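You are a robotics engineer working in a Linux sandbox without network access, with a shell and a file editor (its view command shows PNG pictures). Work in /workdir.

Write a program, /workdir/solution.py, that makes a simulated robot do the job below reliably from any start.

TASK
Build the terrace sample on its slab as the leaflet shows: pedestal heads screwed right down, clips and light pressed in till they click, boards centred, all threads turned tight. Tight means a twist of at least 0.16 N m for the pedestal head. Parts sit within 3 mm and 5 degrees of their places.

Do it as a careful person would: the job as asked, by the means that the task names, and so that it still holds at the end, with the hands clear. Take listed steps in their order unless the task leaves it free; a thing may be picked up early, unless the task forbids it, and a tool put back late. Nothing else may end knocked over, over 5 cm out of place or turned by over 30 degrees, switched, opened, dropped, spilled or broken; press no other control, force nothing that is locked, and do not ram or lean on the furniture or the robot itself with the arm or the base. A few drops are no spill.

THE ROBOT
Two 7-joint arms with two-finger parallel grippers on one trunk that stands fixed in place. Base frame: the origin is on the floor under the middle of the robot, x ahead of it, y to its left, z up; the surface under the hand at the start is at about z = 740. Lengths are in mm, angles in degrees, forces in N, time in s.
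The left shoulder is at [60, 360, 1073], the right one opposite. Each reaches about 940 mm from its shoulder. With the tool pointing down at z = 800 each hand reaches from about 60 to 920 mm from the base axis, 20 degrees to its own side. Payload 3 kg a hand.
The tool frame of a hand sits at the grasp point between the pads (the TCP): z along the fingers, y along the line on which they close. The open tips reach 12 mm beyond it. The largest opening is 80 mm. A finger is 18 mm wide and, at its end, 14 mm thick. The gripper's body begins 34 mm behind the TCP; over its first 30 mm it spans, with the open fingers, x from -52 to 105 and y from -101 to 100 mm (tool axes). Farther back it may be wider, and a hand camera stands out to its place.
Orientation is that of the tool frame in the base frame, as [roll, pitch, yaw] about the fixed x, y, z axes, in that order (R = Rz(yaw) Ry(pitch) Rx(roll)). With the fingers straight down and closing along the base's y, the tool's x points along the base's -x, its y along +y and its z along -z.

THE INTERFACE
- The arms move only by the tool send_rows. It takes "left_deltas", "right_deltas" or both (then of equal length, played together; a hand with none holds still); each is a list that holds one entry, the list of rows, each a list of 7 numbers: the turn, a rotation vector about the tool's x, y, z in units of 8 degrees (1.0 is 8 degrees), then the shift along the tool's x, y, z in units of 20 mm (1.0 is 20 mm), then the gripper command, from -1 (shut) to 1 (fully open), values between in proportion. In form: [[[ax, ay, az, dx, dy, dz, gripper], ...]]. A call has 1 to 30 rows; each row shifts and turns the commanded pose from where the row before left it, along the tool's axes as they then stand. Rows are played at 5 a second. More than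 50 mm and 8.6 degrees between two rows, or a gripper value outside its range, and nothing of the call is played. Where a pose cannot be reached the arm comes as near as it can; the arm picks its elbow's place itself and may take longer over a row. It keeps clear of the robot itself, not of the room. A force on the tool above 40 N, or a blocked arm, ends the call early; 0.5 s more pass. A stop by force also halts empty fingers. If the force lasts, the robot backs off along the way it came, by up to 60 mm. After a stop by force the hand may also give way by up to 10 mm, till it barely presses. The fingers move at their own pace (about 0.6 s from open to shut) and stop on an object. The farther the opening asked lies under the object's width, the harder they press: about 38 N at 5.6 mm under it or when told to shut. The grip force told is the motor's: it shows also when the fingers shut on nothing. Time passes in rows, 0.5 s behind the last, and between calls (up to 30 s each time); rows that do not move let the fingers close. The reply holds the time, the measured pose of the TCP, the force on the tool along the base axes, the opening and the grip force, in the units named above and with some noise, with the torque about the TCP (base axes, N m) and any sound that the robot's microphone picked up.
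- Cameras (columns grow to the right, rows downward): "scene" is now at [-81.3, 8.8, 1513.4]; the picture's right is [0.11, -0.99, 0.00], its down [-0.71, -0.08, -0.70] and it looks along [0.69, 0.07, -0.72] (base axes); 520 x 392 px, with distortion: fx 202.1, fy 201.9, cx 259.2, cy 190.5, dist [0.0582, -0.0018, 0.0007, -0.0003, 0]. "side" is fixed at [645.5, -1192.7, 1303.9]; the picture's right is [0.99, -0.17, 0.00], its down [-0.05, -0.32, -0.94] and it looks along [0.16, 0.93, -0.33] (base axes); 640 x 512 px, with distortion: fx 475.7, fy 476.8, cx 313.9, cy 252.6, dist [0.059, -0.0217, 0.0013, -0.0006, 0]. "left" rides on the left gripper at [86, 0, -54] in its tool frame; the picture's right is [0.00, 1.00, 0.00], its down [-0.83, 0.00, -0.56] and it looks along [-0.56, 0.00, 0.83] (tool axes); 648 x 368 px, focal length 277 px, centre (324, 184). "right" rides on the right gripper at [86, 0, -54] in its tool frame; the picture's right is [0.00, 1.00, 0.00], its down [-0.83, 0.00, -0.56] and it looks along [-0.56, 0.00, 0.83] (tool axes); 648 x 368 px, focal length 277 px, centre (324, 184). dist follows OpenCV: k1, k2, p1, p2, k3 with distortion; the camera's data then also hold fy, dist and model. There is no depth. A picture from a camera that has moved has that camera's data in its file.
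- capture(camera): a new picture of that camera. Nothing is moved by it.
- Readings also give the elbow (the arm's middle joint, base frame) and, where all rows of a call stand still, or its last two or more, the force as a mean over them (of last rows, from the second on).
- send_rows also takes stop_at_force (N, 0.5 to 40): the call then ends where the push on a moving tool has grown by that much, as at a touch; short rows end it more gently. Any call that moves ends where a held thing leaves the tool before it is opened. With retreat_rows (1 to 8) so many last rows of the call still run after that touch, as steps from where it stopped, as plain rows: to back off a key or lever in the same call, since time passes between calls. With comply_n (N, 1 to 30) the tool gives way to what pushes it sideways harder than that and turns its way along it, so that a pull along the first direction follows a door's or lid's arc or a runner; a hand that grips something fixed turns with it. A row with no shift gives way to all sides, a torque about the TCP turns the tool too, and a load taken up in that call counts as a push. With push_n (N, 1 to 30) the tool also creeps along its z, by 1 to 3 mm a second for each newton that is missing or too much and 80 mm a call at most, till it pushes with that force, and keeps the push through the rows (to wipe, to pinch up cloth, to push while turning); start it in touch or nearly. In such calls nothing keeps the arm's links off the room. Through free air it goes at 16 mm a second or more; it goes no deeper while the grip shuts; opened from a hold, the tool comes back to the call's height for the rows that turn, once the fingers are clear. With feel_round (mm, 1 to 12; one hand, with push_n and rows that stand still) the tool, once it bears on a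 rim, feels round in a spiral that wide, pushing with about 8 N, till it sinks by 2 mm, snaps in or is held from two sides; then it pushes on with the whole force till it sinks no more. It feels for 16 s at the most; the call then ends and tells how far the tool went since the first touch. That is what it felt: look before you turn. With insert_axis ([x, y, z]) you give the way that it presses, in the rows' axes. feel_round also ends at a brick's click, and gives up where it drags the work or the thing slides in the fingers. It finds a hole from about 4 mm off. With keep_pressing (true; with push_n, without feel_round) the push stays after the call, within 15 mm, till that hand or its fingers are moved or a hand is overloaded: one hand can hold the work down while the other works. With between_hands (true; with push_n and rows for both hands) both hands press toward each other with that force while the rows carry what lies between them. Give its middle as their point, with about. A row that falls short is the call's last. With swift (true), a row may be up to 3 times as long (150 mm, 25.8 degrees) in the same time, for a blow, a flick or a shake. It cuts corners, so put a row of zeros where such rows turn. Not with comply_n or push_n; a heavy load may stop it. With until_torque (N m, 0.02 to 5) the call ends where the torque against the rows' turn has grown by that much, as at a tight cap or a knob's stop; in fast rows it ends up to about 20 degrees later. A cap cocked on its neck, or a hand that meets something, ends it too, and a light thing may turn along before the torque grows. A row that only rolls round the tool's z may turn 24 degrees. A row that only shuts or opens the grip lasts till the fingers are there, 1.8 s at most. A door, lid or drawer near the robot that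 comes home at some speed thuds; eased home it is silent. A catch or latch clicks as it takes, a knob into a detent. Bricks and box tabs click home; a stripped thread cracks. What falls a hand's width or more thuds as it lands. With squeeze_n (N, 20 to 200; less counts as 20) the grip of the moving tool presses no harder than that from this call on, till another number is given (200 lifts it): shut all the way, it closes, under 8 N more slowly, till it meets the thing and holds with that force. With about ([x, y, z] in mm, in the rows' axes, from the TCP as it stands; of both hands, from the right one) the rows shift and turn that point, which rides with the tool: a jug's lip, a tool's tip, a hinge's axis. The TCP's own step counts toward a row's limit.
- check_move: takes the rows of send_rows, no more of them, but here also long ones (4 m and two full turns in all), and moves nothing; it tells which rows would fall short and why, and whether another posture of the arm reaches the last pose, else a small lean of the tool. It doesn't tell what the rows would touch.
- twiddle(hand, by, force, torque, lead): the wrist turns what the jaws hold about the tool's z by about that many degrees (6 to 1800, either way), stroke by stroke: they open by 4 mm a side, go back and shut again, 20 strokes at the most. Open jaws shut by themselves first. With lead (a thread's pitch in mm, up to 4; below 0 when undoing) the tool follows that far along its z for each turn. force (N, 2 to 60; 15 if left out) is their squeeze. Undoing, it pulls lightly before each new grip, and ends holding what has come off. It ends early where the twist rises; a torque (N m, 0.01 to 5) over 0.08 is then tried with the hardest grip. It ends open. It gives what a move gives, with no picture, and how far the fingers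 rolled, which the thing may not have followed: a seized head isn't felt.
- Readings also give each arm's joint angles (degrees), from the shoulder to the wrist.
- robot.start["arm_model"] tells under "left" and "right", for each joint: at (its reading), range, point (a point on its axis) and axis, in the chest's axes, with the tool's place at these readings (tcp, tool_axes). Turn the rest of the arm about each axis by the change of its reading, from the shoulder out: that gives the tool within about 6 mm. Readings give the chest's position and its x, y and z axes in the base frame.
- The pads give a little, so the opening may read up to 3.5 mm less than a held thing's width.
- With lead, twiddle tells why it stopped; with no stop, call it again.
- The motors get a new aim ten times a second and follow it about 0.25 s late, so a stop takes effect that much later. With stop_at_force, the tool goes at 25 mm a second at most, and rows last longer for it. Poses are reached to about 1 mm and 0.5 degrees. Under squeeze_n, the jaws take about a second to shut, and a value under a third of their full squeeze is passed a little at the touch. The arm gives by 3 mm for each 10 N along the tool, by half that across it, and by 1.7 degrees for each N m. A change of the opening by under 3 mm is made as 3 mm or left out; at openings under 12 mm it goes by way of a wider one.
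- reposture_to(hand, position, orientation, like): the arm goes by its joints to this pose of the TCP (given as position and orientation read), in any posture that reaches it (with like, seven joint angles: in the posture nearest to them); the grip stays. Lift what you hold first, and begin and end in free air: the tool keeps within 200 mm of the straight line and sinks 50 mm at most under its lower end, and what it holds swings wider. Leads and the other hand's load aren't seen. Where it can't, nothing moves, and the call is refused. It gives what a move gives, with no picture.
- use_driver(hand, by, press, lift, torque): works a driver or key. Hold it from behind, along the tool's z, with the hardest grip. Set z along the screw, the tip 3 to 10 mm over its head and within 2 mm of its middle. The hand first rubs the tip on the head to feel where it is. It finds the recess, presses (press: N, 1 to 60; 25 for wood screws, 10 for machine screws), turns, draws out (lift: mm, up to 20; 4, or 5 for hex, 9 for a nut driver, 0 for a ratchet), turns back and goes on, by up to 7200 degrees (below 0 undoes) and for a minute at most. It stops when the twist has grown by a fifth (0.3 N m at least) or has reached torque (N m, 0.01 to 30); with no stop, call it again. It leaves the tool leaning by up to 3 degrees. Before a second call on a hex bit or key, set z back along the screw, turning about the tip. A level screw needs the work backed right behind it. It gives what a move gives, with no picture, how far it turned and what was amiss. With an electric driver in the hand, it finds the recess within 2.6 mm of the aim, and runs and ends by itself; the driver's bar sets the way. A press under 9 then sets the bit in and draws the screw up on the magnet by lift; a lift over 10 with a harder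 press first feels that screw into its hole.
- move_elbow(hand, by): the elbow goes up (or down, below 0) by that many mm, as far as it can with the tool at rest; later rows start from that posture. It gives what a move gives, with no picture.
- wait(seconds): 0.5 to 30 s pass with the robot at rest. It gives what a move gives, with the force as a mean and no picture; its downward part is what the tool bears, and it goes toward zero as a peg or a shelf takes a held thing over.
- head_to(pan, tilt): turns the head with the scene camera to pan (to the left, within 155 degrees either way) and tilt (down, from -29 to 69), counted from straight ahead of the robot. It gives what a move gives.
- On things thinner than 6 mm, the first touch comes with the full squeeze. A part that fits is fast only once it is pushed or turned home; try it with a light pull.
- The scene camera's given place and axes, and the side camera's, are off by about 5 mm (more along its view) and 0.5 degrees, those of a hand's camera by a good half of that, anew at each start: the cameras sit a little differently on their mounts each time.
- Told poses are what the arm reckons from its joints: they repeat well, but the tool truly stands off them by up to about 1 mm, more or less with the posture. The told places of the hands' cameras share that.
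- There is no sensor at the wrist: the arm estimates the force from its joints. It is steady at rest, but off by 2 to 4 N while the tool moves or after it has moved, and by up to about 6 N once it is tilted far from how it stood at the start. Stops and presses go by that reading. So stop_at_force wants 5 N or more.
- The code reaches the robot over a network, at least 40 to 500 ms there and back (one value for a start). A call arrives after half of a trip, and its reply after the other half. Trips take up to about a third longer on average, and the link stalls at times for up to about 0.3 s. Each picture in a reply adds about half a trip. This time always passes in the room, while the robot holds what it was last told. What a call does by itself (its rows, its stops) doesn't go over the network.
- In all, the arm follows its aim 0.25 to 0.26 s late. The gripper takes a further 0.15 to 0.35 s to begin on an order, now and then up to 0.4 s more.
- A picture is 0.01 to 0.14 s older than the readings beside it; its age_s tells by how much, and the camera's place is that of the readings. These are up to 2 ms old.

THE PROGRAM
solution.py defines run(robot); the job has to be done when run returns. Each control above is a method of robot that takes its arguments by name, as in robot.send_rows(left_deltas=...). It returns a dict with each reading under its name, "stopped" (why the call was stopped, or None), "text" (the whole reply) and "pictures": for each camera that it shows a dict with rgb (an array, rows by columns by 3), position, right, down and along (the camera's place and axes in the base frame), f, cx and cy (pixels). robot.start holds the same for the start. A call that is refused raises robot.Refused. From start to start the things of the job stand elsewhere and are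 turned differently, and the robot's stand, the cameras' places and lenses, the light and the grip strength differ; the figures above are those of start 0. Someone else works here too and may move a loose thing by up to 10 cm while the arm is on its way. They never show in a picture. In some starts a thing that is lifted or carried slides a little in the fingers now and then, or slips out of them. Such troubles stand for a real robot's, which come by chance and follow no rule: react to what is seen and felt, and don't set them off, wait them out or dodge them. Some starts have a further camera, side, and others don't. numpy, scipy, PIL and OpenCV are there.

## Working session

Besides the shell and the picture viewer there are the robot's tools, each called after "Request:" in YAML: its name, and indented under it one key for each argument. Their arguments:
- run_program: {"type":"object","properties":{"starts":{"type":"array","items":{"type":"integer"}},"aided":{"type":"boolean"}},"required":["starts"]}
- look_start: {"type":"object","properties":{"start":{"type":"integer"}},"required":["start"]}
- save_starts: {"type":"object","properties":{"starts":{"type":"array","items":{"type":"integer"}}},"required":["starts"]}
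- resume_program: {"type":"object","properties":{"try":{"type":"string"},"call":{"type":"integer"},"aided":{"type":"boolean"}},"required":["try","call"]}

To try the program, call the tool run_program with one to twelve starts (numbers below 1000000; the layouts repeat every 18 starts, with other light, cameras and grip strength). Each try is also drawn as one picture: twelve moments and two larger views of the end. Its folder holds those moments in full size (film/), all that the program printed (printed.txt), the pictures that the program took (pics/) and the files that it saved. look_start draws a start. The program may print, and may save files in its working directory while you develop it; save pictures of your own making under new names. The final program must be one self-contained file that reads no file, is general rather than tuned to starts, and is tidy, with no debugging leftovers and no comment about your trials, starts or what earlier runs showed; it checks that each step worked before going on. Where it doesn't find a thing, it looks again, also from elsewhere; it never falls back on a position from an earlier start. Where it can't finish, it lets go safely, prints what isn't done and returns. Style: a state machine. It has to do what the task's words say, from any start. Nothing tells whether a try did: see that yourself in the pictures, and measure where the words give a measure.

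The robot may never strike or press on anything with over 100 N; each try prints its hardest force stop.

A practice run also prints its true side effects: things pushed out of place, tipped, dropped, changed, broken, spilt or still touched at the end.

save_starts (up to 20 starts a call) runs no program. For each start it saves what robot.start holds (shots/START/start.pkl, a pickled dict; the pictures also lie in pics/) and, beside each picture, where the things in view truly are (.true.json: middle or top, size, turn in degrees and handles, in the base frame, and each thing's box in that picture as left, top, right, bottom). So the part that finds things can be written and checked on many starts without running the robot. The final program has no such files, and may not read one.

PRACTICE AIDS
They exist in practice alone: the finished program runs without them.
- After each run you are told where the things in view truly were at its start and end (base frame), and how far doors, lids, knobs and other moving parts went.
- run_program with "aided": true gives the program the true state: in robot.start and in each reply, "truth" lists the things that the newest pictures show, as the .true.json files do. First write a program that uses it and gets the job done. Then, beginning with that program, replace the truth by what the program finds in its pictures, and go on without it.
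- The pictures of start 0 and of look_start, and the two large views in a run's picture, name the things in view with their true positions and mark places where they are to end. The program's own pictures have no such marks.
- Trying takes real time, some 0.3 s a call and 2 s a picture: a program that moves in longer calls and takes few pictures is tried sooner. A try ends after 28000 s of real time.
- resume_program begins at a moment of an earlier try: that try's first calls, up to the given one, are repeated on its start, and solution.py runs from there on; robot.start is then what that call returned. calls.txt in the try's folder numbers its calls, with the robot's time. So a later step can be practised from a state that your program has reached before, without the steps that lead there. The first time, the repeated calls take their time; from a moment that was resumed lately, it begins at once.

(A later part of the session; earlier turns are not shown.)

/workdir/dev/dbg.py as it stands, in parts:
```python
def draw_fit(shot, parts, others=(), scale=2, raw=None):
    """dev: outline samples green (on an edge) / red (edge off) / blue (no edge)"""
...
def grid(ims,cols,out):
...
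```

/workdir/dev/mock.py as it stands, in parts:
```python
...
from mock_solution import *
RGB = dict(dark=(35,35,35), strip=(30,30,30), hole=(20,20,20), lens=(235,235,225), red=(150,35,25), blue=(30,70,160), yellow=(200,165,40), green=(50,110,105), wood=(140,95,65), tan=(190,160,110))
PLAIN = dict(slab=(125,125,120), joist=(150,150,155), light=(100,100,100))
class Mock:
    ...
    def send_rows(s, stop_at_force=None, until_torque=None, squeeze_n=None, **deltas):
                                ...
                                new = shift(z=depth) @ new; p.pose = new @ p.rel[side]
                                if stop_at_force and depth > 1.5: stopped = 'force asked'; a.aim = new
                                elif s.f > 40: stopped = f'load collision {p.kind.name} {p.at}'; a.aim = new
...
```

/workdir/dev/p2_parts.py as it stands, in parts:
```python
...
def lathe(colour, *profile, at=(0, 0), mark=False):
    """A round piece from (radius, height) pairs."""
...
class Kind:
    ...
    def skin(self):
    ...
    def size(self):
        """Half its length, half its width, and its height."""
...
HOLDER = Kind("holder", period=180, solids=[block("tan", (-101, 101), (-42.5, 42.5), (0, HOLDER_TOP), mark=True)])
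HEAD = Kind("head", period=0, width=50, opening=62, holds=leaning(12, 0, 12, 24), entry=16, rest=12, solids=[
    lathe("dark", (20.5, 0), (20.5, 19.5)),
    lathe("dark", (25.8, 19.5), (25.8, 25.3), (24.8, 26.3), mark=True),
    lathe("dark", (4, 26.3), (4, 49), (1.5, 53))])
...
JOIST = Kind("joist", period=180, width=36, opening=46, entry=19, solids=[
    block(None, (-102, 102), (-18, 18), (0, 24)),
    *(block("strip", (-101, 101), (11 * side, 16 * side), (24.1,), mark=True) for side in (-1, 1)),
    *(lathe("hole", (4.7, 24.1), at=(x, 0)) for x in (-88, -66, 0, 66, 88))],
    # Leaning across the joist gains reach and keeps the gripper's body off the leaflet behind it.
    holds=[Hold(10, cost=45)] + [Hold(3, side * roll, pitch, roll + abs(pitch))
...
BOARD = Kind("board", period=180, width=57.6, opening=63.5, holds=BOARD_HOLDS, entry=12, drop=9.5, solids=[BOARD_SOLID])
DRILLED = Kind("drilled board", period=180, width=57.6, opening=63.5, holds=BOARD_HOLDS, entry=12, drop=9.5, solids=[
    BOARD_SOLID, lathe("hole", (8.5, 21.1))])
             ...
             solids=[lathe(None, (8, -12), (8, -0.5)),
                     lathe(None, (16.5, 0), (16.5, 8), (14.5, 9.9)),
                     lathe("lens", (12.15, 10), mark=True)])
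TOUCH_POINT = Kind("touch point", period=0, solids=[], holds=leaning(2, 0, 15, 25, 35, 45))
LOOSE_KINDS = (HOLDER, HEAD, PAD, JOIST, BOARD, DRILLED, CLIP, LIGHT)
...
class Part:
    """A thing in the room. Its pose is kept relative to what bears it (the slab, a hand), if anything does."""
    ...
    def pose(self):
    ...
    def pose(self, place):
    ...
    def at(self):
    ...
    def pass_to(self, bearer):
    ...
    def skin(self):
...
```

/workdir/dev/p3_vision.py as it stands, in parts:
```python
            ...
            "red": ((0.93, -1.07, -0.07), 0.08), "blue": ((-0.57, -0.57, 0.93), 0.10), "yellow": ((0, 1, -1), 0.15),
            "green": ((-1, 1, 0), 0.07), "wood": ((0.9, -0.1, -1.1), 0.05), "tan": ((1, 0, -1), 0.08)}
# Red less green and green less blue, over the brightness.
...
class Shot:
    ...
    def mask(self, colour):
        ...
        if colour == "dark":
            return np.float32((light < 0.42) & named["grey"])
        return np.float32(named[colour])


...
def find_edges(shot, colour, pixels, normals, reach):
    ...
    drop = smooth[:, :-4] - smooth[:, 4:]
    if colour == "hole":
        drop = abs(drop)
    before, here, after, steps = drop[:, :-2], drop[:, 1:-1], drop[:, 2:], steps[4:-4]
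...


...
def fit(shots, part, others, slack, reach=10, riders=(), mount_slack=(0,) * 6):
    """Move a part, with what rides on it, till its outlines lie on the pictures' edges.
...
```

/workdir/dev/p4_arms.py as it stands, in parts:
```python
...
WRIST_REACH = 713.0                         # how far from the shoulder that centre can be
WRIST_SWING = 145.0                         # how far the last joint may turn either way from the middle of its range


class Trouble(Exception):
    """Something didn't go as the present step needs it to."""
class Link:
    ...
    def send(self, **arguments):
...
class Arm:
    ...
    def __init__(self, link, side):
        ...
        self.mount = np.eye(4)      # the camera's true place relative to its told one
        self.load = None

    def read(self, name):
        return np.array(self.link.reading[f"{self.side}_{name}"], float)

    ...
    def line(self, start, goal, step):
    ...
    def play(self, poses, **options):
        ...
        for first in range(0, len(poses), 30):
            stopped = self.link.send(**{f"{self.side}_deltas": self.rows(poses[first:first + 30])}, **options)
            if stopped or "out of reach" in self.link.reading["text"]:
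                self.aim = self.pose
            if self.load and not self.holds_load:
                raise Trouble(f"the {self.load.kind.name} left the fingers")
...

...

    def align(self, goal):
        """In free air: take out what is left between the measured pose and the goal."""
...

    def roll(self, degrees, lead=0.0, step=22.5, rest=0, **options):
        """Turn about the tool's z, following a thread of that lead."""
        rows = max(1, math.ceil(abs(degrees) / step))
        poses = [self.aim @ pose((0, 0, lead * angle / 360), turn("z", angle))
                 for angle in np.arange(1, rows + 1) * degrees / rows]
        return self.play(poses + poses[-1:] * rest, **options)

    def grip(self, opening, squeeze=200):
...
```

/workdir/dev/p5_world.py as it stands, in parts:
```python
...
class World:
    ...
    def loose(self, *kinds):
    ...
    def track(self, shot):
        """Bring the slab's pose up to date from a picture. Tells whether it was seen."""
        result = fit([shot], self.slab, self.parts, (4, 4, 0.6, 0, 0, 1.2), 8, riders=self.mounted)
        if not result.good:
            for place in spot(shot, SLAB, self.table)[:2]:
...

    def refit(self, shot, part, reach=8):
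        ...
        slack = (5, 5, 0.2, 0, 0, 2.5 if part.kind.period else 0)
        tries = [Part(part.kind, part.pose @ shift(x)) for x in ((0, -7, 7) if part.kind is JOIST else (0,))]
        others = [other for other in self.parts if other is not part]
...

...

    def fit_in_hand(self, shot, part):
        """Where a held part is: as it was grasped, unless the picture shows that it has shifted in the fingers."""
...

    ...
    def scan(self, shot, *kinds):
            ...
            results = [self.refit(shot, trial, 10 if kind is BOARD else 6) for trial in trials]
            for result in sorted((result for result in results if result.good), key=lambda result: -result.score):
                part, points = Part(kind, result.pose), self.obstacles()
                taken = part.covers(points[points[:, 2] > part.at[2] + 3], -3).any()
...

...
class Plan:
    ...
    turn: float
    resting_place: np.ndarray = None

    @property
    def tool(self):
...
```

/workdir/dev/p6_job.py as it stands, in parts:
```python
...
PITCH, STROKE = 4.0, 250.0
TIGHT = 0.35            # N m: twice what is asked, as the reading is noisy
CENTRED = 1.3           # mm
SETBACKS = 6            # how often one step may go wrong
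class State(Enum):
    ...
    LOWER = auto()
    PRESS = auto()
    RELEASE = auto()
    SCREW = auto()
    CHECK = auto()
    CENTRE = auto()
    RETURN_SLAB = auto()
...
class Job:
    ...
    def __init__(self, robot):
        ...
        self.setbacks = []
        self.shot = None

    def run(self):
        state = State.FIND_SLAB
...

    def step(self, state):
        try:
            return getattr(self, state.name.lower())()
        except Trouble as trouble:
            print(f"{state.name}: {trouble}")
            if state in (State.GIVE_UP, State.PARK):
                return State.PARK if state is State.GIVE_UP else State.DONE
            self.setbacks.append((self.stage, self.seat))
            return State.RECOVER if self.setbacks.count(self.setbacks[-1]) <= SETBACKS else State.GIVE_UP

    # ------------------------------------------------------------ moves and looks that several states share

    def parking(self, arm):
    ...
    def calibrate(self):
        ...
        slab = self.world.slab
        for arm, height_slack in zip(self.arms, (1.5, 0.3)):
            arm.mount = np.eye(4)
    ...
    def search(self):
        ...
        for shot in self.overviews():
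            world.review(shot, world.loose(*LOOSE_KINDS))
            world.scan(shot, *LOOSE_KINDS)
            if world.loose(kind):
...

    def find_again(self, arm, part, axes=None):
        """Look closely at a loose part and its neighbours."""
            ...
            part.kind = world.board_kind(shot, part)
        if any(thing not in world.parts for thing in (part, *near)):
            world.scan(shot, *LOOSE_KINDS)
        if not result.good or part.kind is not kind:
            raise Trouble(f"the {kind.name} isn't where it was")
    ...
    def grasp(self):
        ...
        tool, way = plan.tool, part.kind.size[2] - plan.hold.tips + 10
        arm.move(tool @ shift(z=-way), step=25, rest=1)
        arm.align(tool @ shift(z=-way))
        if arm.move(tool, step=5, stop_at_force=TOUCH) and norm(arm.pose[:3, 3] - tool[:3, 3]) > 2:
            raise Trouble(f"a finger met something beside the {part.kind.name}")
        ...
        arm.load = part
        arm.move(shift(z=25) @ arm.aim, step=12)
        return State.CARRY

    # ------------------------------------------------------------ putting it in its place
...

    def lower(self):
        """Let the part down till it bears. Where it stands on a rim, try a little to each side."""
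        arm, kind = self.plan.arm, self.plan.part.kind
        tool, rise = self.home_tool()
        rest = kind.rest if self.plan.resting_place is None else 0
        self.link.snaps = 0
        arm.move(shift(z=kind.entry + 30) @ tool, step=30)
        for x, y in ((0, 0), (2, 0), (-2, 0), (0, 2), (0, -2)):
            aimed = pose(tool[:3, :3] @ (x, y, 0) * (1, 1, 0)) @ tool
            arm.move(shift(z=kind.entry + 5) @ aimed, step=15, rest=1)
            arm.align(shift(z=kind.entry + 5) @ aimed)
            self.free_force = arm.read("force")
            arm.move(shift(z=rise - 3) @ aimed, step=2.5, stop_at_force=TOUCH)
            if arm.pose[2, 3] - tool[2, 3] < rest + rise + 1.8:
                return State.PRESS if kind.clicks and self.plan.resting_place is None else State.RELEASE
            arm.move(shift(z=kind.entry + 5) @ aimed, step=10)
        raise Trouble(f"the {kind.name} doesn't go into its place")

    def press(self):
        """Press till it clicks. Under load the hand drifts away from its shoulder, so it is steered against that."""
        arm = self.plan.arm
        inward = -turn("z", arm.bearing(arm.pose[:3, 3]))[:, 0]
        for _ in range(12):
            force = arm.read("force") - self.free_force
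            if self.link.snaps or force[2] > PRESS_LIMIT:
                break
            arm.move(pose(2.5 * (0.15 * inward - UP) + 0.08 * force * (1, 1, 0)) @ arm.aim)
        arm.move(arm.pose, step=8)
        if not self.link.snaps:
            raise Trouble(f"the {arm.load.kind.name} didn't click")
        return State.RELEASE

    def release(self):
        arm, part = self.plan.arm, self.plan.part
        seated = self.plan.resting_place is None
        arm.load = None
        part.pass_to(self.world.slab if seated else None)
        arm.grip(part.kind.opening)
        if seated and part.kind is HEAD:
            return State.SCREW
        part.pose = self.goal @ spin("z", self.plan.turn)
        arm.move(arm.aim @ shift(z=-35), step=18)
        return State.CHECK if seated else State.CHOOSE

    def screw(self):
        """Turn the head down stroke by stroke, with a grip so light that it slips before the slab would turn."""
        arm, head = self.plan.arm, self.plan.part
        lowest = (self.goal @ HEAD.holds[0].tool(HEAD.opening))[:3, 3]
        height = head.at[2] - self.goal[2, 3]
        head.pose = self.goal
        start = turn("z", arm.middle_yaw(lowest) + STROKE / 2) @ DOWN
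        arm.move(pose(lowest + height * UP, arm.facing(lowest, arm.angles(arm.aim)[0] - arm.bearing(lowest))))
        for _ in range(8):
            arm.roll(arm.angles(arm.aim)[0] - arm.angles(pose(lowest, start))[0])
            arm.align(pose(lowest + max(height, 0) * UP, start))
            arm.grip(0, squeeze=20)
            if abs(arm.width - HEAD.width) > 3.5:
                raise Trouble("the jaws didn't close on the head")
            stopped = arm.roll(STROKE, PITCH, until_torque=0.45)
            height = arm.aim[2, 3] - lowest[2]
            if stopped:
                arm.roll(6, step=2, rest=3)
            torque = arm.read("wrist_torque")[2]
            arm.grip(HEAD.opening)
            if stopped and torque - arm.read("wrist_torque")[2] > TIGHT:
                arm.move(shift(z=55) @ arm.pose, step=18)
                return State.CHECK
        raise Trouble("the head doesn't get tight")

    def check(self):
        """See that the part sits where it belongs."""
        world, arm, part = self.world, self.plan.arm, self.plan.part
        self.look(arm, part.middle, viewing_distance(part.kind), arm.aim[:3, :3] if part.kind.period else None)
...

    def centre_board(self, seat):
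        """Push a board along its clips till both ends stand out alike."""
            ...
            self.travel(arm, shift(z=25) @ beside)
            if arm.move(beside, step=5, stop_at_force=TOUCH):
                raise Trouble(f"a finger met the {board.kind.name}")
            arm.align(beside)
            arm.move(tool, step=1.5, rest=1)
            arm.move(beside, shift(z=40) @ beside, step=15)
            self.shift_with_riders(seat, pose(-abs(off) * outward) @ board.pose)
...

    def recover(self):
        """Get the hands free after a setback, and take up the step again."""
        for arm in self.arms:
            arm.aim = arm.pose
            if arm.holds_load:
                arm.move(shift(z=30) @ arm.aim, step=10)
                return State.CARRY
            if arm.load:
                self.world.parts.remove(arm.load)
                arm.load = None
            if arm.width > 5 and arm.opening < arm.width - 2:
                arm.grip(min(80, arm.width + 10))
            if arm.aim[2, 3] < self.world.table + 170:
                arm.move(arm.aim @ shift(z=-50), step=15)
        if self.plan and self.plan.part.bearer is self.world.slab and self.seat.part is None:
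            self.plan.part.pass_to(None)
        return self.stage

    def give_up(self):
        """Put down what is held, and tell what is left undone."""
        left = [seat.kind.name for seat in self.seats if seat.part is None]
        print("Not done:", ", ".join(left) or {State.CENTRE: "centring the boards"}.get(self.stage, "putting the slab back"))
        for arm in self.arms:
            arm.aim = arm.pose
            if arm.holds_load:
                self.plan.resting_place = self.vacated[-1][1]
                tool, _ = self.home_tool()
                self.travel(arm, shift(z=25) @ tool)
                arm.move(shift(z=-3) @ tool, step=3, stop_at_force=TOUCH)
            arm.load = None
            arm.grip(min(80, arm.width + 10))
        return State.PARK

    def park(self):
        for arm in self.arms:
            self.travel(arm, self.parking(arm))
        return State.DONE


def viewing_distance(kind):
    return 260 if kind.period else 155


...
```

```bash
cd /workdir && python3 - <<'E'
import re
def sub(f, old, new, count=1):
    s=open(f).read(); assert s.count(old)>=1, (f, old); open(f,'w').write(s.replace(old,new,count))
# light
sub('dev/p2_parts.py','''                     lathe(None, (16.5, 0), (16.5, 8), (14.5, 9.9)),
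''','''                     lathe(None, (16.5, 0), (16.5, 7)),
                     lathe("steel", (16.5, 7), (14, 9.9)),
''')
sub('dev/p3_vision.py','''"green": ((-1, 1, 0), 0.07), "wood": ((0.9, -0.1, -1.1), 0.05), "tan": ((1, 0, -1), 0.08)}''',
'''"green": ((-1, 1, 0), 0.07), "wood": ((0.9, -0.1, -1.1), 0.05), "tan": ((1, 0, -1), 0.08),
            "steel": ((-1, 0, 1), 0.06)}''')
sub('dev/p3_vision.py','''    if colour == "hole":
        drop = abs(drop)''','''    if colour in ("hole", "lens"):
        drop = abs(drop)''')
sub('dev/p5_world.py','(0, -7, 7) if part.kind is JOIST','(0, -7, 7, -14, 14) if part.kind is JOIST')
sub('dev/p5_world.py','''        result = fit([shot], self.slab, self.parts, (4, 4, 0.6, 0, 0, 1.2), 8, riders=self.mounted)
        if not''','''        self.slab.pose = shift(z=self.table - self.slab.at[2]) @ self.slab.pose
        result = fit([shot], self.slab, self.parts, (4, 4, 0.6, 0, 0, 1.2), 8, riders=self.mounted)
        if not''')
# arms
sub('dev/p4_arms.py','''            stopped = self.link.send(**{f"{self.side}_deltas": self.rows(poses[first:first + 30])}, **options)
            if stopped or "out of reach" in self.link.reading["text"]:
                self.aim = self.pose
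''','''            way = unit((poses[-1] - [self.aim, *poses][-2])[:3, 3])
            stopped = self.link.send(**{f"{self.side}_deltas": self.rows(poses[first:first + 30])}, **options)
            if stopped and "row's line" in stopped:
                self.aim = pose(way * (way @ (self.pose - self.aim)[:3, 3])) @ self.aim
            elif stopped or "out of reach" in self.link.reading["text"]:
                self.aim = self.pose
''')
s=open('dev/p4_arms.py').read()
a=s.index('    def align(self, goal):'); b=s.index('    def roll(self')
s=s[:a]+'''    def approach(self, near, goal, step):
        """Go to near, and feel on to the goal, less what the hand lags sideways. Tells whether it met something."""
        for _ in range(3):
            self.move(near, step=25, rest=1)
            lag = (near - self.pose)[:3, 3]
            if norm(lag) < 2.5 and norm(rotation_vector((inverse(self.pose) @ near)[:3, :3])) < 1.2:
                break
            self.aim = self.pose
        else:
            raise Trouble(f"the {self.side} hand doesn't get to its place")
        self.free_force = self.read("force")
        way = unit((goal - near)[:3, 3])
        aside = pose(0.8 * (lag - way * (lag @ way)))
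        return self.play(self.line(aside @ near, aside @ goal, step), stop_at_force=TOUCH)

'''+s[b:]
s=s.replace('''    def roll(self, degrees, lead=0.0, step=22.5, rest=0, **options):
        """Turn about the tool's z, following a thread of that lead."""
        rows = max(1, math.ceil(abs(degrees) / step))
        poses = [self.aim @ pose((0, 0, lead * angle / 360), turn("z", angle))
                 for angle in np.arange(1, rows + 1) * degrees / rows]
        return self.play(poses + poses[-1:] * rest, **options)
''','''    def roll(self, degrees, advance=0.0, **options):
        """Turn about the tool's z, and advance along it meanwhile."""
        rows = max(1, math.ceil(abs(degrees) / 22.5))
        return self.play([self.aim @ pose((0, 0, share * advance), turn("z", share * degrees))
                          for share in np.arange(1, rows + 1) / rows], **options)
''')
s=s.replace('''        self.load = None

    def read''','''        self.load = None
        self.free_force = np.zeros(3)       # the force read before the last approach

    def read''')
s=s.replace('''middle of its range

''','''middle of its range
TOUCH = 7.0                                 # N: the force at which a guarded move ends

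''',1)
open('dev/p4_arms.py','w').write(s)
E
sed -n 1,14p dev/p4_arms.py
cat > tmp/t9.py <<'E'
exec(open('/workdir/dev/replay.py').read())
from collections import Counter
for run in sys.argv[1:]:
    R=[r for r in records(run) if r['state']=='SURVEY']
    sh,w,_=restore(R[0]); T={}
    for r in R:
        sh,_,_=restore(r); t0=time.time(); w.scan(sh,*LOOSE_KINDS)
        for t in r['truth']: T[t['name'],tuple(t['centre'])]=t
    print(run,dict(Counter(p.kind.name for p in w.parts)),round(time.time()-t0,1))
    for p in w.parts:
        s=p.skin; mid=(s.max(0)+s.min(0))/2; d=min((mid-np.array(c) for n,c in T),key=norm)
        if norm(d[:2])>2.5: print('   ',p.kind.name,p.at,d if norm(d)<25 else '')
E
python3 tmp/t9.py 010_start1 010_start4 010_start13
```

```text
# ---------------------------------------------------------------- arms

WRIST_BEHIND, WRIST_ASIDE = 207.0, 88.0     # the wrist's centre, from the TCP
WRIST_REACH = 713.0                         # how far from the shoulder that centre can be
WRIST_SWING = 145.0                         # how far the last joint may turn either way from the middle of its range
TOUCH = 7.0                                 # N: the force at which a guarded move ends


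class Trouble(Exception):
    """Something didn't go as the present step needs it to."""


010_start1 {'slab': 1, 'holder': 1, 'head': 3, 'pad': 4, 'joist': 2, 'clip': 6, 'light': 1, 'board': 2, 'drilled board': 1} 7.1
    holder [ 596.9 -259.1  739.9] 
    clip [ 570.5 -271.4  752. ] 
    clip [ 617.3 -280.9  752. ] 
    clip [ 627.  -234.1  752. ] 
    clip [ 636.7 -187.5  752. ] 
    light [ 582.3 -327.9  752. ] 
010_start4 {'slab': 1, 'holder': 1, 'head': 4, 'pad': 4, 'joist': 2, 'clip': 6, 'light': 1, 'drilled board': 1, 'board': 2} 7.6
    holder [ 599.5 -233.4  741. ] 
    clip [ 576.7 -252.3  753.1] 
    clip [ 624.4 -249.3  753.1] 
    clip [ 621.6 -201.8  753.1] 
    clip [ 618.8 -154.4  753.1] 
    light [ 603.  -303.4  753.1] 
010_start13 {'slab': 1, 'holder': 1, 'head': 3, 'pad': 4, 'joist': 3, 'clip': 6, 'light': 1, 'board': 2, 'drilled board': 1} 6.7
    holder [ 602.4 -224.   739.4] 
    head [ 717.4 -147.2  739.5] [ 0.4 -3.2 -0. ]
    head [ 693.5 -221.6  739.5] [ 0.5 -2.6 -0. ]
    head [ 785.  -215.9  739.5] [ 0.  -2.9 -0. ]
    joist [942.3  -7.1 739.5] 
    clip [ 626.  -242.2  751.5] 
    clip [ 578.2 -240.9  751.5] 
    clip [ 579.6 -193.5  751.5] [ 0.6 -3.5 -0.5]
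    clip [ 627.4 -194.7  751.5] 
    clip [ 628.8 -147.6  751.5] 
    clip [ 581.1 -146.2  751.5] [ 1.1 -4.2 -0.5]
    light [ 599.5 -294.   751.5] 
```

```bash
cd /workdir && cat > tmp/t10.py <<'E'
exec(open('/workdir/dev/replay.py').read())
ims=[]
for run in ['010_start1','010_start13']:
    r=by_call(run,15); sh,w,_=restore(r)
    w.scan(sh,HOLDER)
    T=[np.array(t['centre']) for t in r['truth'] if 'head' in t['name']]; print(run,T)
    ps=[]
    for place in spot(sh,HEAD,w.table):
        p=Part(HEAD,w.settle(sh,HEAD,place)); f=w.refit(sh,p,6); print('  ',p.at,f.pose[:3,3],f.count,f.expected,round(f.share,2),round(f.lengthwise,2)); p.pose=f.pose; ps.append(p)
    ims.append(draw_fit(sh,ps,scale=2)[100:600,0:1296])
grid(ims,1,'tmp/v.png')
E
python3 tmp/t10.py
```

```text
010_start1 [array([ 714., -133.,  766.]), array([ 710., -219.,  766.]), array([ 790., -140.,  766.]), array([ 785., -213.,  766.])]
   [ 712. -224.  740.] [ 711.  -219.6  740. ] 33 34 0.97 0.96
   [ 784. -218.  740.] [ 785.5 -214.   740. ] 28 34 0.82 0.95
   [788.7 -67.  755. ] [788.7 -67.  755. ] 0 19 0.0 0.0
   [ 716. -144.  740.] [ 715.1 -134.1  740. ] 24 33 0.73 0.9
   [646.6 -59.4 755. ] [646.6 -59.4 755. ] 0 19 0.0 0.0
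   [ 786. -160.  740.] [ 789.4 -149.8  740. ] 8 31 0.26 0.35
   [ 924. -122.  740.] [ 924. -122.  740.] 0 7 0.0 0.0
   [474. 168. 740.] [474. 168. 740.] 0 12 0.0 0.0
   [654.2  94.  755. ] [650.2 100.1 755. ] 5 16 0.31 0.44
   [792.5  88.4 755. ] [795.1  94.7 755. ] 6 17 0.35 0.36
   [ 542. -122.  740.] [ 542. -122.  740.] 0 11 0.0 0.0
   [ 512. -362.  740.] [ 511.2 -357.3  740. ] 10 47 0.21 0.12
   [ 510. -208.  740.] [ 510. -208.  740.] 0 36 0.0 0.0
   [468.  94. 740.] [468.  94. 740.] 0 8 0.0 0.0
010_start13 [array([ 717., -144.,  766.]), array([ 693., -219.,  766.]), array([ 788., -140.,  766.]), array([ 785., -213.,  766.])]
   [ 718.  -152.   739.5] [ 717.4 -147.2  739.5] 32 32 1.0 1.0
   [ 694.  -226.   739.5] [ 693.5 -221.6  739.5] 31 35 0.89 0.92
   [ 784.  -222.   739.5] [ 785.  -215.9  739.5] 29 35 0.83 0.95
   [813.2 -54.4 754.5] [814.7 -60.  754.5] 6 18 0.33 0.18
   [671.3 -71.4 754.5] [671.3 -71.4 754.5] 0 19 0.0 0.0
   [803.8  81.8 754.5] [803.8  81.8 754.5] 0 14 0.0 0.0
   [658.1  81.8 754.5] [658.1  81.8 754.5] 0 13 0.0 0.0
   [512.   62.  739.5] [512.   62.  739.5] 0 10 0.0 0.0
   [936.  -88.  739.5] [936.  -88.  739.5] 0 10 0.0 0.0
   [512.  114.  739.5] [512.  114.  739.5] 0 16 0.0 0.0
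   [380.  -12.  739.5] [380.  -12.  739.5] 0 22 0.0 0.0
   [ 512.  -364.   739.5] [ 510.3 -361.1  739.5] 7 49 0.14 0.08
   [480.  136.  739.5] [480.  136.  739.5] 0 12 0.0 0.0
   [ 512.  -214.   739.5] [ 512.  -214.   739.5] 0 38 0.0 0.0
```

View /workdir/tmp/v.png

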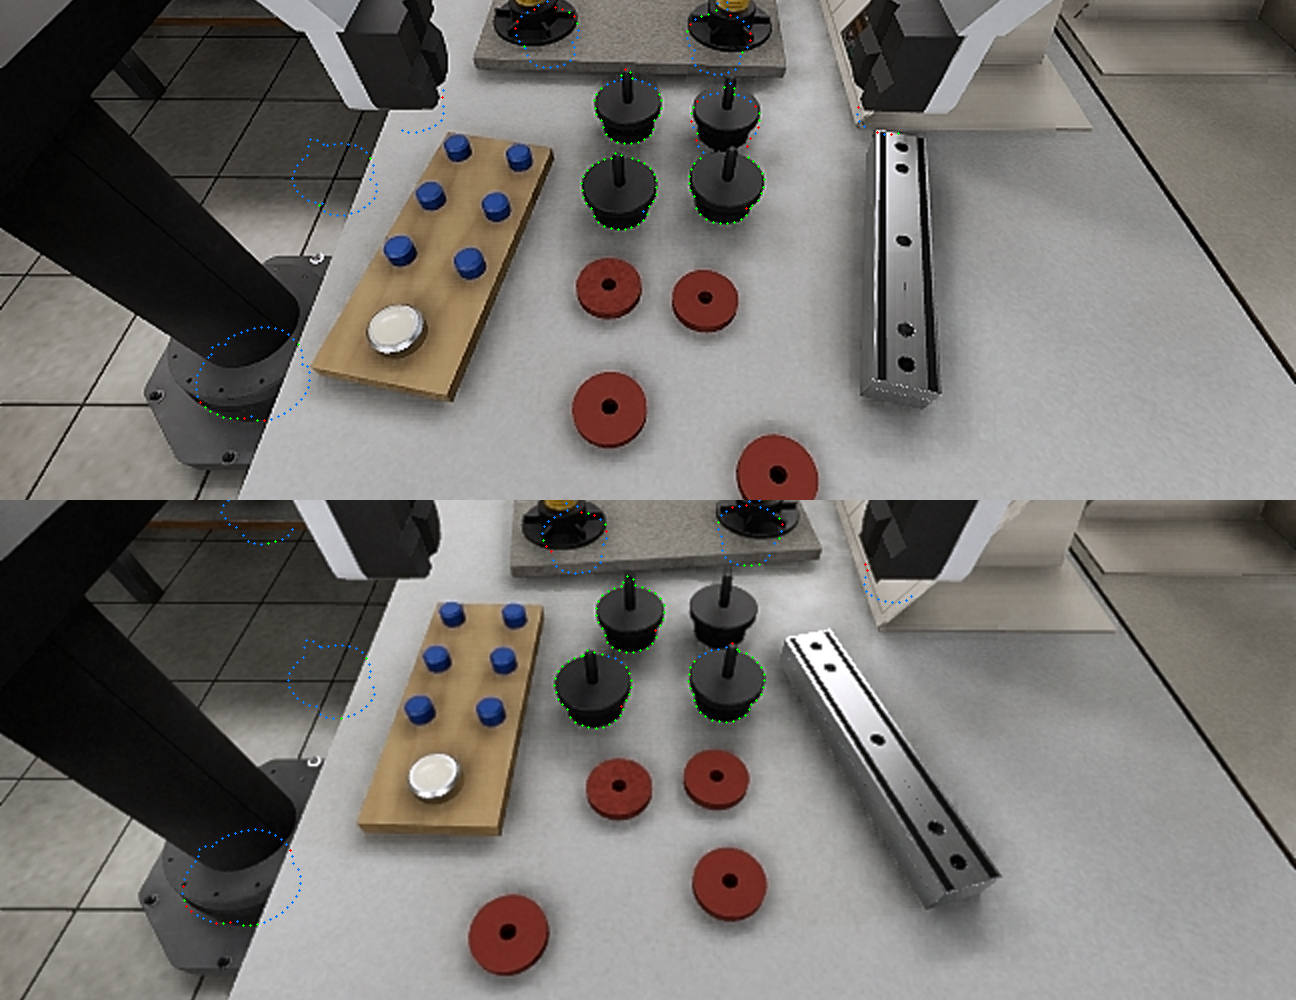

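```bash
cd /workdir && python3 - <<'E'
def sub(f, old, new, count=1):
    s=open(f).read(); assert s.count(old)>=1, (f, old); open(f,'w').write(s.replace(old,new,count))
sub('dev/p3_vision.py','return np.float32((light < 0.42) & named["grey"])','return np.float32(np.clip((0.68 - light) / 0.2, 0, 1) * named["grey"])')
E
python3 tmp/t10.py | cut -c1-90 | awk 'NR<8 || /start/ || (NR>15 && NR<23)'; python3 tmp/t9.py 010_start1 010_start4 010_start13 | grep -E "start|joist"
```

```text
010_start1 [array([ 714., -133.,  766.]), array([ 710., -219.,  766.]), array([ 790., -140
   [ 712. -224.  740.] [ 711.  -219.6  740. ] 33 34 0.97 0.96
   [ 790. -146.  740.] [ 790.8 -141.2  740. ] 24 31 0.77 1.0
   [ 784. -218.  740.] [ 785.5 -214.   740. ] 28 34 0.82 0.95
   [ 716. -142.  740.] [ 715.1 -134.   740. ] 24 32 0.75 0.9
   [474. 168. 740.] [474. 168. 740.] 0 12 0.0 0.0
   [ 512. -388.  740.] [ 510.9 -385.1  740. ] 9 52 0.17 0.14
010_start13 [array([ 717., -144.,  766.]), array([ 693., -219.,  766.]), array([ 788., -14
   [ 788.  -148.   739.5] [ 788.  -144.1  739.5] 30 33 0.91 1.0
   [ 718.  -152.   739.5] [ 717.4 -147.2  739.5] 32 32 1.0 1.0
   [ 694.  -224.   739.5] [ 693.5 -221.5  739.5] 31 35 0.89 0.92
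   [ 784.  -220.   739.5] [ 785.  -215.9  739.5] 29 35 0.83 0.95
   [675.1 -69.6 754.5] [675.1 -69.6 754.5] 0 19 0.0 0.0
   [936.  -90.  739.5] [936.  -90.  739.5] 0 11 0.0 0.0
010_start1 {'slab': 1, 'holder': 1, 'head': 4, 'pad': 4, 'joist': 2, 'clip': 6, 'light': 1, 'board': 2, 'drilled board': 1} 7.4
010_start4 {'slab': 1, 'holder': 1, 'head': 4, 'pad': 4, 'joist': 2, 'clip': 6, 'light': 1, 'drilled board': 1, 'board': 2} 4.5
010_start13 {'slab': 1, 'holder': 1, 'head': 4, 'pad': 4, 'joist': 3, 'clip': 6, 'light': 1, 'board': 2, 'drilled board': 1} 4.1
    joist [942.3  -7.1 739.5] 
```

```bash
cd /workdir && cat > tmp/t11.py <<'E'
exec(open('/workdir/dev/replay.py').read())
for run in sys.argv[1:]:
  for r in records(run):
    if r['state'] not in('SURVEY','SIGHT','CHECK'): continue
    sh,w,_=restore(r); w.parts=[w.slab]
    for kind in (JOIST,BOARD):
      for place in spot(sh,kind,w.table):
        p=Part(kind,w.settle(sh,kind,place)); f=w.refit(sh,p,10 if kind is BOARD else 6)
        T=[np.array(t['centre']) for t in r['truth'] if ('joist' if kind is JOIST else 'teak') in t['name'] and 'pad' not in t['name']]
        d=min((f.pose[:3,3]-t for t in T),key=lambda v:norm(v[:2]),default=np.full(3,99))
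        if f.share>.4: print(run,r['call'],kind.name,f.pose[:2,3],d[:2],f.count,f.expected,round(f.share,2),round(f.lengthwise,2))
E
python3 tmp/t11.py 010_start1 010_start4 010_start13
```

```text
010_start1 16 joist [ 895.5 -266.6] [ 0.5 -0.6] 204 207 0.99 0.98
010_start1 16 joist [ 923.5 -137.9] [ 28.5 128.1] 53 69 0.77 0.47
010_start1 19 joist [851.9 326.2] [-0.1  1.2] 190 202 0.94 0.84
010_start1 19 joist [748.6 228.8] [-103.4  -96.2] 80 198 0.4 0.43
010_start1 19 board [778.6 372.2] [-0.4  0.2] 114 122 0.93 0.75
010_start1 19 board [686.1 389.6] [ 0.1 -0.4] 121 128 0.95 0.83
010_start1 19 board [601.1 378.9] [ 0.1 -0.1] 77 128 0.6 0.76
010_start1 34 board [1019.2  -37.3] [ 240.2 -409.3] 33 69 0.48 0.31
010_start1 109 joist [ 894.8 -265.9] [-0.2  0.1] 330 342 0.96 1.0
010_start1 109 joist [ 868.4 -259.5] [-26.6   6.5] 221 399 0.55 0.42
010_start1 128 joist [877.9 -14.2] [-17.1 251.8] 93 165 0.56 0.37
010_start4 16 joist [ 930.2 -218.1] [-0.8 -0.1] 180 180 1.0 1.0
010_start4 16 joist [ 908.2 -238.8] [-22.8 -20.8] 111 218 0.51 0.38
010_start4 16 joist [932.9 -47.2] [  1.9 170.8] 19 38 0.5 0.43
010_start4 19 joist [856.5 347.9] [-0.5 -1.1] 213 216 0.99 0.98
010_start4 19 joist [766.9 245.1] [ -90.1 -103.9] 88 200 0.44 0.52
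010_start4 19 joist [1018.1  -28. ] [ 87.1 190. ] 10 21 0.48 1.0
010_start4 19 board [685.3 387.6] [-0.7 -0.4] 124 129 0.96 0.83
010_start4 19 board [583.8 405.4] [-0.2 -0.6] 112 139 0.81 0.84
010_start4 19 board [769.6 369.1] [-0.4 -0.9] 118 122 0.97 0.86
010_start4 34 joist [ 930.  -216.1] [-1.   1.9] 125 128 0.98 1.0
010_start4 34 joist [ 618.3 -498.3] [-312.7 -280.3] 21 42 0.5 0.32
010_start4 94 joist [905.4  95.9] [  48.4 -253.1] 136 219 0.62 0.59
010_start4 104 joist [ 930.9 -217.7] [-0.1  0.3] 250 253 0.99 0.9
010_start13 16 joist [ 876.3 -269.1] [-0.7 -2.1] 231 233 0.99 0.95
010_start13 16 joist [524.9 -10.8] [-352.1  256.2] 11 23 0.48 0.4
010_start13 16 joist [942.3  -7.1] [ 65.3 259.9] 18 33 0.55 0.67
010_start13 19 joist [878.4 373.9] [ 0.4 -0.1] 212 223 0.95 0.84
010_start13 19 board [803.9 362.7] [-0.1 -0.3] 109 119 0.92 0.85
010_start13 19 board [709.6 401.2] [ 0.6 -0.8] 124 129 0.96 0.82
010_start13 19 board [596.3 397.5] [ 1.3 -0.5] 85 135 0.63 0.81
010_start13 34 joist [ 666.1 -531.4] [-210.9 -264.4] 49 112 0.44 0.47
010_start13 34 joist [ 875.6 -265.5] [-1.4  1.5] 170 172 0.99 0.97
010_start13 79 joist [871.   84.4] [  -7.  -289.6] 90 212 0.42 0.0
010_start13 79 joist [877.7 307.9] [ -0.3 -66.1] 199 271 0.73 0.53
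```

```bash
cd /workdir && python3 - <<'E'
def sub(f, old, new, count=1):
    s=open(f).read(); assert s.count(old)>=1, (f, old); open(f,'w').write(s.replace(old,new,count))
def between(f, a, b, new):
    s=open(f).read(); i=s.index(a); j=s.index(b,i); open(f,'w').write(s[:i]+new+s[j:])
W='dev/p5_world.py'; J='dev/p6_job.py'
sub(W,'''            for result in sorted((result for result in results if result.good), key=lambda result: -result.score):
''','''            sure = [result for result in results if result.good and result.score > (1.6 if kind is JOIST else 1.1)
                    and (result.count > 60 or not kind.period)]
            for result in sorted(sure, key=lambda result: -result.score):
''')
sub(W,'10 if kind is BOARD else 6','10 if kind is BOARD else 7')
sub(J,'TOUCH = 7.0             # N: the force at which a guarded move ends\n','HELD_FAST = 16.0        # N: a part that takes more to lift is caught on something\n')
sub(J,'TIGHT = 0.35            # N m: twice what is asked, as the reading is noisy\n','TIGHT = 0.45            # N m: well over what is asked, as the reading is noisy\n')
sub(J,'    PRESS = auto()\n    RELEASE = auto()\n    SCREW = auto()\n','    PRESS = auto()\n    RELEASE = auto()\n    SCREW = auto()\n    PUSH = auto()\n')
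sub(J,'''        self.shot = None

''','''        self.shot = None                # the newest picture

''')
sub(J,'zip(self.arms, (1.5, 0.3))','zip(self.arms, (0.6, 0.3))')
sub(W,'''    resting_place: np.ndarray = None
''','''    resting_place: np.ndarray = None
    fast: bool = False      # the part was felt to get tight or heard to click
''')
sub(J,'''        arm.move(tool @ shift(z=-way), step=25, rest=1)
        arm.align(tool @ shift(z=-way))
        if arm.move(tool, step=5, stop_at_force=TOUCH) and norm(''','''        if arm.approach(tool @ shift(z=-way), tool, step=5) and norm(''')
sub(J,'''        arm.move(shift(z=25) @ arm.aim, step=12)
        return State.CARRY
''','''        if arm.move(shift(z=20) @ arm.aim, step=5, stop_at_force=HELD_FAST):
            raise Trouble(f"the {part.kind.name} is caught")
        return State.CARRY
''')
between(J,'    def lower(self):','    def release(self):','''    def lower(self):
        """Let the part down till it bears. Where it stands on a rim, try a little to each side."""
        arm, kind = self.plan.arm, self.plan.part.kind
        tool, rise = self.home_tool()
        seated = self.plan.resting_place is None
        self.link.snaps = 0
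        arm.move(shift(z=kind.entry + 35) @ tool, step=30)
        for x, y in ((0, 0), (2, 0), (-2, 0), (0, 2), (0, -2)):
            aimed = pose(tool[:3, :3] @ (x, y, 0) * (1, 1, 0)) @ tool
            arm.approach(shift(z=kind.entry + 8) @ aimed, shift(z=rise - 3) @ aimed, step=3)
            if self.link.snaps or arm.pose[2, 3] - tool[2, 3] < seated * kind.rest + rise + 2:
                return State.PRESS if kind.clicks and seated else State.RELEASE
            arm.move(shift(z=kind.entry + 20) @ aimed, step=10)
        raise Trouble(f"the {kind.name} doesn't go into its place")

    def press_down(self, arm):
        """Press till a click. Under load the hand drifts away from its shoulder, so it is steered against that."""
        inward = -turn("z", arm.bearing(arm.pose[:3, 3]))[:, 0]
        for _ in range(12):
            force = arm.read("force") - arm.free_force
            if self.link.snaps or force[2] > PRESS_LIMIT:
                break
            arm.move(pose(2.5 * (0.15 * inward - UP) + 0.08 * force * (1, 1, 0)) @ arm.aim)
        arm.move(arm.pose, step=8)

    def press(self):
        self.press_down(self.plan.arm)
        self.plan.fast = self.link.snaps > 0
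        return State.RELEASE

''')
between(J,'    def release(self):','    def centre_board(self, seat):','''    def release(self):
        arm, part = self.plan.arm, self.plan.part
        seated = self.plan.resting_place is None
        arm.load = None
        part.pass_to(self.world.slab if seated else None)
        arm.grip(part.kind.opening)
        if seated and part.kind is HEAD:
            return State.SCREW
        part.pose = self.goal @ spin("z", self.plan.turn)
        arm.move(arm.aim @ shift(z=-35), step=18)
        return State.CHECK if seated else State.CHOOSE

    def screw(self):
        """Turn the head down stroke by stroke, with a grip so light that it slips before the slab would turn."""
        arm, head = self.plan.arm, self.plan.part
        lowest = (self.goal @ HEAD.holds[0].tool(HEAD.opening))[:3, 3]
        height = max(0.0, head.at[2] - self.goal[2, 3])
        upright = pose(lowest + height * UP, turn("z", arm.angles(arm.aim)[0]) @ DOWN)
        arm.opening = HEAD.opening
        if norm((upright - arm.aim)[:3, 3]) > 15:
            self.travel(arm, shift(z=60) @ upright)
            if arm.approach(shift(z=45) @ upright, upright, step=5):
                raise Trouble("a finger met the head")
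        arm.move(upright)
        first_yaw = arm.middle_yaw(lowest) + STROKE / 2
        for _ in range(9):
            arm.roll(arm.angles(arm.aim)[0] - first_yaw)
            arm.aim = pose(lowest + height * UP, turn("z", first_yaw) @ DOWN) if False else arm.aim
            arm.grip(0, squeeze=20)
            if abs(arm.width - HEAD.width) > 3.5:
                raise Trouble("the jaws didn't close on the head")
            stopped = arm.roll(STROKE, min(height, PITCH * STROKE / 360), until_torque=TIGHT)
            self.plan.fast = stopped and first_yaw - arm.angles(arm.pose)[0] < 30
            height = max(0.0, arm.aim[2, 3] - lowest[2])
            arm.opening = HEAD.opening
            arm.play([pose(lowest + height * UP, turn("z", arm.angles(arm.aim)[0]) @ DOWN)], squeeze_n=200)
            if self.plan.fast:
                head.pose = self.goal
                arm.move(shift(z=55) @ arm.aim, step=18)
                return State.CHECK
        raise Trouble("the head doesn't get tight")

    def push(self):
        """Press home, with the shut fingertips, a part that sits in its hole but wasn't heard to click."""
        arm, part = self.plan.arm, self.plan.part
        top = Part(TOUCH_POINT, pose(self.goal[:3, 3] + part.kind.size[2] * UP))
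        plan = best_plan(self.world, [arm], [top], top.pose)
        if plan is None:
            raise Trouble(f"the {part.kind.name} is out of reach")
        arm.opening, self.link.snaps = 0, 0
        self.travel(arm, shift(z=35) @ plan.tool)
        if arm.approach(shift(z=15) @ plan.tool, shift(z=-8) @ plan.tool, step=3):
            self.press_down(arm)
            self.plan.fast = True
        arm.move(shift(z=35) @ arm.aim, step=18)
        arm.opening, part.pose = part.kind.opening, self.goal
        return State.CHECK

    def check(self):
        """See that the part sits where it belongs; if it doesn't seem to, look from another side as well."""
        world, arm, part = self.world, self.plan.arm, self.plan.part
        kind, place = part.kind, self.goal @ spin("z", self.plan.turn)
        for aside in (0, 50):
            axes = arm.aim[:3, :3] if kind.period and not aside else arm.facing(place[:3, 3], aside * arm.sign)
            self.look(arm, apply(place, (0, 0, kind.size[2] / 2)), viewing_distance(kind), axes)
            self.find_slab_again(arm)
            place = self.goal @ spin("z", self.plan.turn)
            result = world.find_over(self.shot, part, place)
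            miss = (inverse(place) @ result.pose)[:3, 3] * (kind not in (BOARD, DRILLED), 1, 1)
            if result.good and norm(miss) < 2.5:
                break
        part.pose = result.pose
        if not result.good:
            world.parts.remove(part)
            part.bearer = None
            raise Trouble(f"the {kind.name} isn't at its place")
        if norm(miss[:2]) < 2.5 and (kind is HEAD or kind.clicks) and (miss[2] > 2.5 or not self.plan.fast):
            self.setback(f"the {kind.name} isn't fast yet")
            return State.SCREW if kind is HEAD else State.PUSH
        if norm(miss) > 2.5 and not self.plan.fast:
            part.pass_to(None)
            raise Trouble(f"the {kind.name} doesn't sit in its place")
        part.pose, self.seat.part = place, part
        world.refine(self.shot, part)
        if kind in (BOARD, DRILLED):
            self.centre_board(self.seat)
        return State.CHOOSE

''')
sub(J,"            arm.aim = pose(lowest + height * UP, turn(\"z\", first_yaw) @ DOWN) if False else arm.aim\n","")
sub(W,'''    def fit_in_hand(self''','''    def find_over(self, shot, part, place):
        """Fit a part at its place, or as far over it as it may have come to rest."""
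        others = [other for other in self.parts if other is not part]
        slack = (2, 2, 1.5, 0, 0, 1.5 if part.kind.period else 0)
        results = [fit([shot], Part(part.kind, shift(z=rise) @ place), others, slack, 10)
                   for rise in np.arange(0, part.kind.entry + 1, 6)]
        return max(results, key=lambda result: result.score - 0.01 * (result.pose - place)[2, 3])

    def fit_in_hand(self''')
between(J,'    def step(self, state):','    # ------------------------------------------------------------ moves and looks','''    def step(self, state):
        try:
            return getattr(self, state.name.lower())()
        except Trouble as trouble:
            print(f"{state.name}: {trouble}")
            if state in (State.GIVE_UP, State.PARK):
                return State.PARK if state is State.GIVE_UP else State.DONE
            self.setbacks.append((self.stage, self.seat))
            return State.RECOVER if self.setbacks.count(self.setbacks[-1]) <= SETBACKS else State.GIVE_UP

''')
sub(J,'''            self.setback(f"the {kind.name} isn't fast yet")
            return State.SCREW if kind is HEAD else State.PUSH
''','''            self.setbacks.append((self.stage, self.seat))
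            if self.setbacks.count(self.setbacks[-1]) > SETBACKS:
                raise Trouble(f"the {kind.name} doesn't go home")
            return State.SCREW if kind is HEAD else State.PUSH
''')
sub(J,'''            if arm.move(beside, step=5, stop_at_force=TOUCH):
                raise Trouble(f"a finger met the {board.kind.name}")
            arm.align(beside)
            arm.move(tool, step=1.5, rest=1)
''','''            if arm.move(beside, step=5, stop_at_force=TOUCH):
                raise Trouble(f"a finger met the {board.kind.name}")
            arm.move(tool, step=1.5, rest=1)
''')
between(J,'    def recover(self):','    def park(self):','''    def recover(self):
        """Get the hands free after a setback, and take up the step again."""
        for arm in self.arms:
            arm.aim = arm.pose
            if arm.holds_load:
                if not arm.move(shift(z=30) @ arm.aim, step=5, stop_at_force=HELD_FAST):
                    return State.CARRY
                if norm(arm.load.at - self.goal[:3, 3]) < 15:
                    return State.RELEASE
                arm.load.pass_to(None)
            elif arm.load:
                self.world.parts.remove(arm.load)
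            arm.load = None
            if arm.width > 5 and arm.opening < arm.width - 2:
                arm.grip(min(80, arm.width + 10))
            if arm.aim[2, 3] < self.world.table + 170:
                arm.move(arm.aim @ shift(z=-50), step=15)
        unchecked = self.plan and self.plan.part.bearer is self.world.slab and self.seat.part is None
        return State.CHECK if unchecked else self.stage

    def give_up(self):
        """Tell what is left undone, and bring what is held back over the place that it came from."""
        left = [seat.kind.name for seat in self.seats if seat.part is None]
        print("Not done:", ", ".join(left) or {State.CENTRE: "centring the boards"}.get(self.stage, "putting the slab back"))
        for arm in self.arms:
            arm.aim = arm.pose
            if arm.holds_load and not arm.move(shift(z=30) @ arm.aim, step=5, stop_at_force=HELD_FAST):
                self.plan.resting_place = self.vacated[-1][1]
                self.travel(arm, shift(z=25) @ self.home_tool()[0])
        return State.PARK

''')
sub(J,'''    def park(self):
        for arm in self.arms:
''','''    def park(self):
        """Set down what is still held, and take the hands away."""
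        for arm in self.arms:
            if arm.holds_load:
                arm.move(shift(z=self.world.table - 3 - arm.load.skin[:, 2].min()) @ arm.aim, step=4, stop_at_force=TOUCH)
            arm.load = None
            if arm.opening < arm.width - 2:
                arm.grip(min(80, arm.width + 10))
''')
# scan for missing kinds at each close look
sub(J,'''        if any(thing not in world.parts for thing in (part, *near)):
            world.scan(shot, *LOOSE_KINDS)
''','''        world.scan(shot, *self.missing_kinds())
''')
sub(J,'''    def find_again(self''','''    def missing_kinds(self):
        """The kinds of which fewer parts are known than the sample takes."""
        needed = [HOLDER] + [seat.kind for seat in self.seats]
        return [kind for kind in LOOSE_KINDS if sum(part.kind is kind for part in self.world.parts) < needed.count(kind)]

    def find_again(self''')
sub(J,'''            world.review(shot, world.loose(*LOOSE_KINDS))
            world.scan(shot, *LOOSE_KINDS)''','''            world.review(shot, world.loose(*LOOSE_KINDS))
            world.scan(shot, *self.missing_kinds())''')
E
grep -n "free_force\|align\|\.roll(" dev/p*.py; sed -i "s/if stop_at_force and depth > 1.5: stopped = 'force asked'/if stop_at_force and depth > 1.5: stopped = 'force asked'/" dev/mock.py; python3 dev/build.py mock && (timeout 500 python3 dev/mock.py 0 & timeout 500 python3 dev/mock.py 5; wait)
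```

```text
dev/p4_arms.py:44:        self.free_force = np.zeros(3)       # the force read before the last approach
dev/p4_arms.py:138:        self.free_force = self.read("force")
dev/p6_job.py:381:            force = arm.read("force") - arm.free_force
dev/p6_job.py:418:            arm.roll(arm.angles(arm.aim)[0] - first_yaw)
dev/p6_job.py:422:            stopped = arm.roll(STROKE, min(height, PITCH * STROKE / 360), until_torque=TIGHT)
/workdir/tmp/mock_solution.py 1566 linesTraceback (most recent call last):
  File "/workdir/dev/mock.py", line 102, in <module>
    os.chdir('/workdir'); m = Mock(k); os.makedirs(f'tmp/mock{k}', exist_ok=True); os.chdir(f'tmp/mock{k}'); DEV.update(calls=0, rec=[]); print('layout', k); S.run(m)
                              ~~~~^^^
  File "/workdir/dev/mock.py", line 26, in __init__
    s.start['pictures'] = {side: s.capture(side)['pictures'][side] for side in s.arms}
                                 ~~~~~~~~~^^^^^^
  File "/workdir/dev/mock.py", line 93, in capture
    pieces = [(apply(p.pose, d.points), RGB[d.colour] if d.colour else PLAIN[p.kind.name]) for p in s.w.parts for d in p.kind.solids]
                                        ~~~^^^^^^^^^^
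KeyError: 'steel'
Traceback (most recent call last):
  File "/workdir/dev/mock.py", line 102, in <module>
    os.chdir('/workdir'); m = Mock(k); os.makedirs(f'tmp/mock{k}', exist_ok=True); os.chdir(f'tmp/mock{k}'); DEV.update(calls=0, rec=[]); print('layout', k); S.run(m)
                              ~~~~^^^
  File "/workdir/dev/mock.py", line 26, in __init__
    s.start['pictures'] = {side: s.capture(side)['pictures'][side] for side in s.arms}
                                 ~~~~~~~~~^^^^^^
  File "/workdir/dev/mock.py", line 93, in capture
    pieces = [(apply(p.pose, d.points), RGB[d.colour] if d.colour else PLAIN[p.kind.name]) for p in s.w.parts for d in p.kind.solids]
                                        ~~~^^^^^^^^^^
KeyError: 'steel'
```

```bash
cd /workdir && python3 - <<'E'
def sub(f, old, new, count=1):
    s=open(f).read(); assert s.count(old)>=1, (f, old); open(f,'w').write(s.replace(old,new,count))
sub('dev/mock.py','RGB = dict(','RGB = dict(steel=(120,120,125), ')
sub('dev/p6_job.py','''            arm.opening = HEAD.opening
            arm.play([pose(lowest + height * UP, turn("z", arm.angles(arm.aim)[0]) @ DOWN)], squeeze_n=200)
''','''            arm.grip(HEAD.opening)
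''')
E
python3 dev/build.py mock && (timeout 550 python3 dev/mock.py 0 > tmp/a.txt & timeout 550 python3 dev/mock.py 5 > tmp/b.txt; wait); cat tmp/a.txt tmp/b.txt; grep -v "^\[" tmp/mock0/log.txt tmp/mock5/log.txt | head -20
```

```text
/workdir/tmp/mock_solution.py 1565 lines
layout 0
147 log lines; last: [491] t877 PARK>DONE cpu0.1

layout 5
61 log lines; last: [209] t438 PARK>DONE cpu0.1
LOWER: the right hand has no room at the pad's place
CARRY: the right hand has no room at the pad's place
CARRY: the right hand has no room at the pad's place
CARRY: the right hand has no room at the pad's place
CARRY: the right hand has no room at the pad's place
CARRY: the right hand has no room at the pad's place
CARRY: the right hand has no room at the pad's place
Not done: pad, pad, pad, pad, joist, joist, clip, clip, clip, clip, clip, clip, board, board, drilled board, light
tmp/mock0/log.txt:   mock: touched board [689.5  60.2 868.5]
tmp/mock0/log.txt:   mock: touched board [689.5  60.2 868.5]
tmp/mock0/log.txt:   mock: fell drilled board 6.6
tmp/mock5/log.txt:LOWER: the right hand has no room at the pad's place
tmp/mock5/log.txt:CARRY: the right hand has no room at the pad's place
tmp/mock5/log.txt:CARRY: the right hand has no room at the pad's place
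tmp/mock5/log.txt:CARRY: the right hand has no room at the pad's place
tmp/mock5/log.txt:CARRY: the right hand has no room at the pad's place
tmp/mock5/log.txt:CARRY: the right hand has no room at the pad's place
tmp/mock5/log.txt:    ! 207 ['right hand out of reach -8', 'right hand out of reach -8', 'right hand out of reach -8', 'right hand out of reach -8', 'right hand out of reach -8']
tmp/mock5/log.txt:CARRY: the right hand has no room at the pad's place
tmp/mock5/log.txt:Not done: pad, pad, pad, pad, joist, joist, clip, clip, clip, clip, clip, clip, board, board, drilled board, light
tmp/mock5/log.txt:    ! 208 ['right hand out of reach -8', 'right hand out of reach -8', 'right hand out of reach -8', 'right hand out of reach -8', 'right hand out of reach -8', 'right hand out of reach -8']
```

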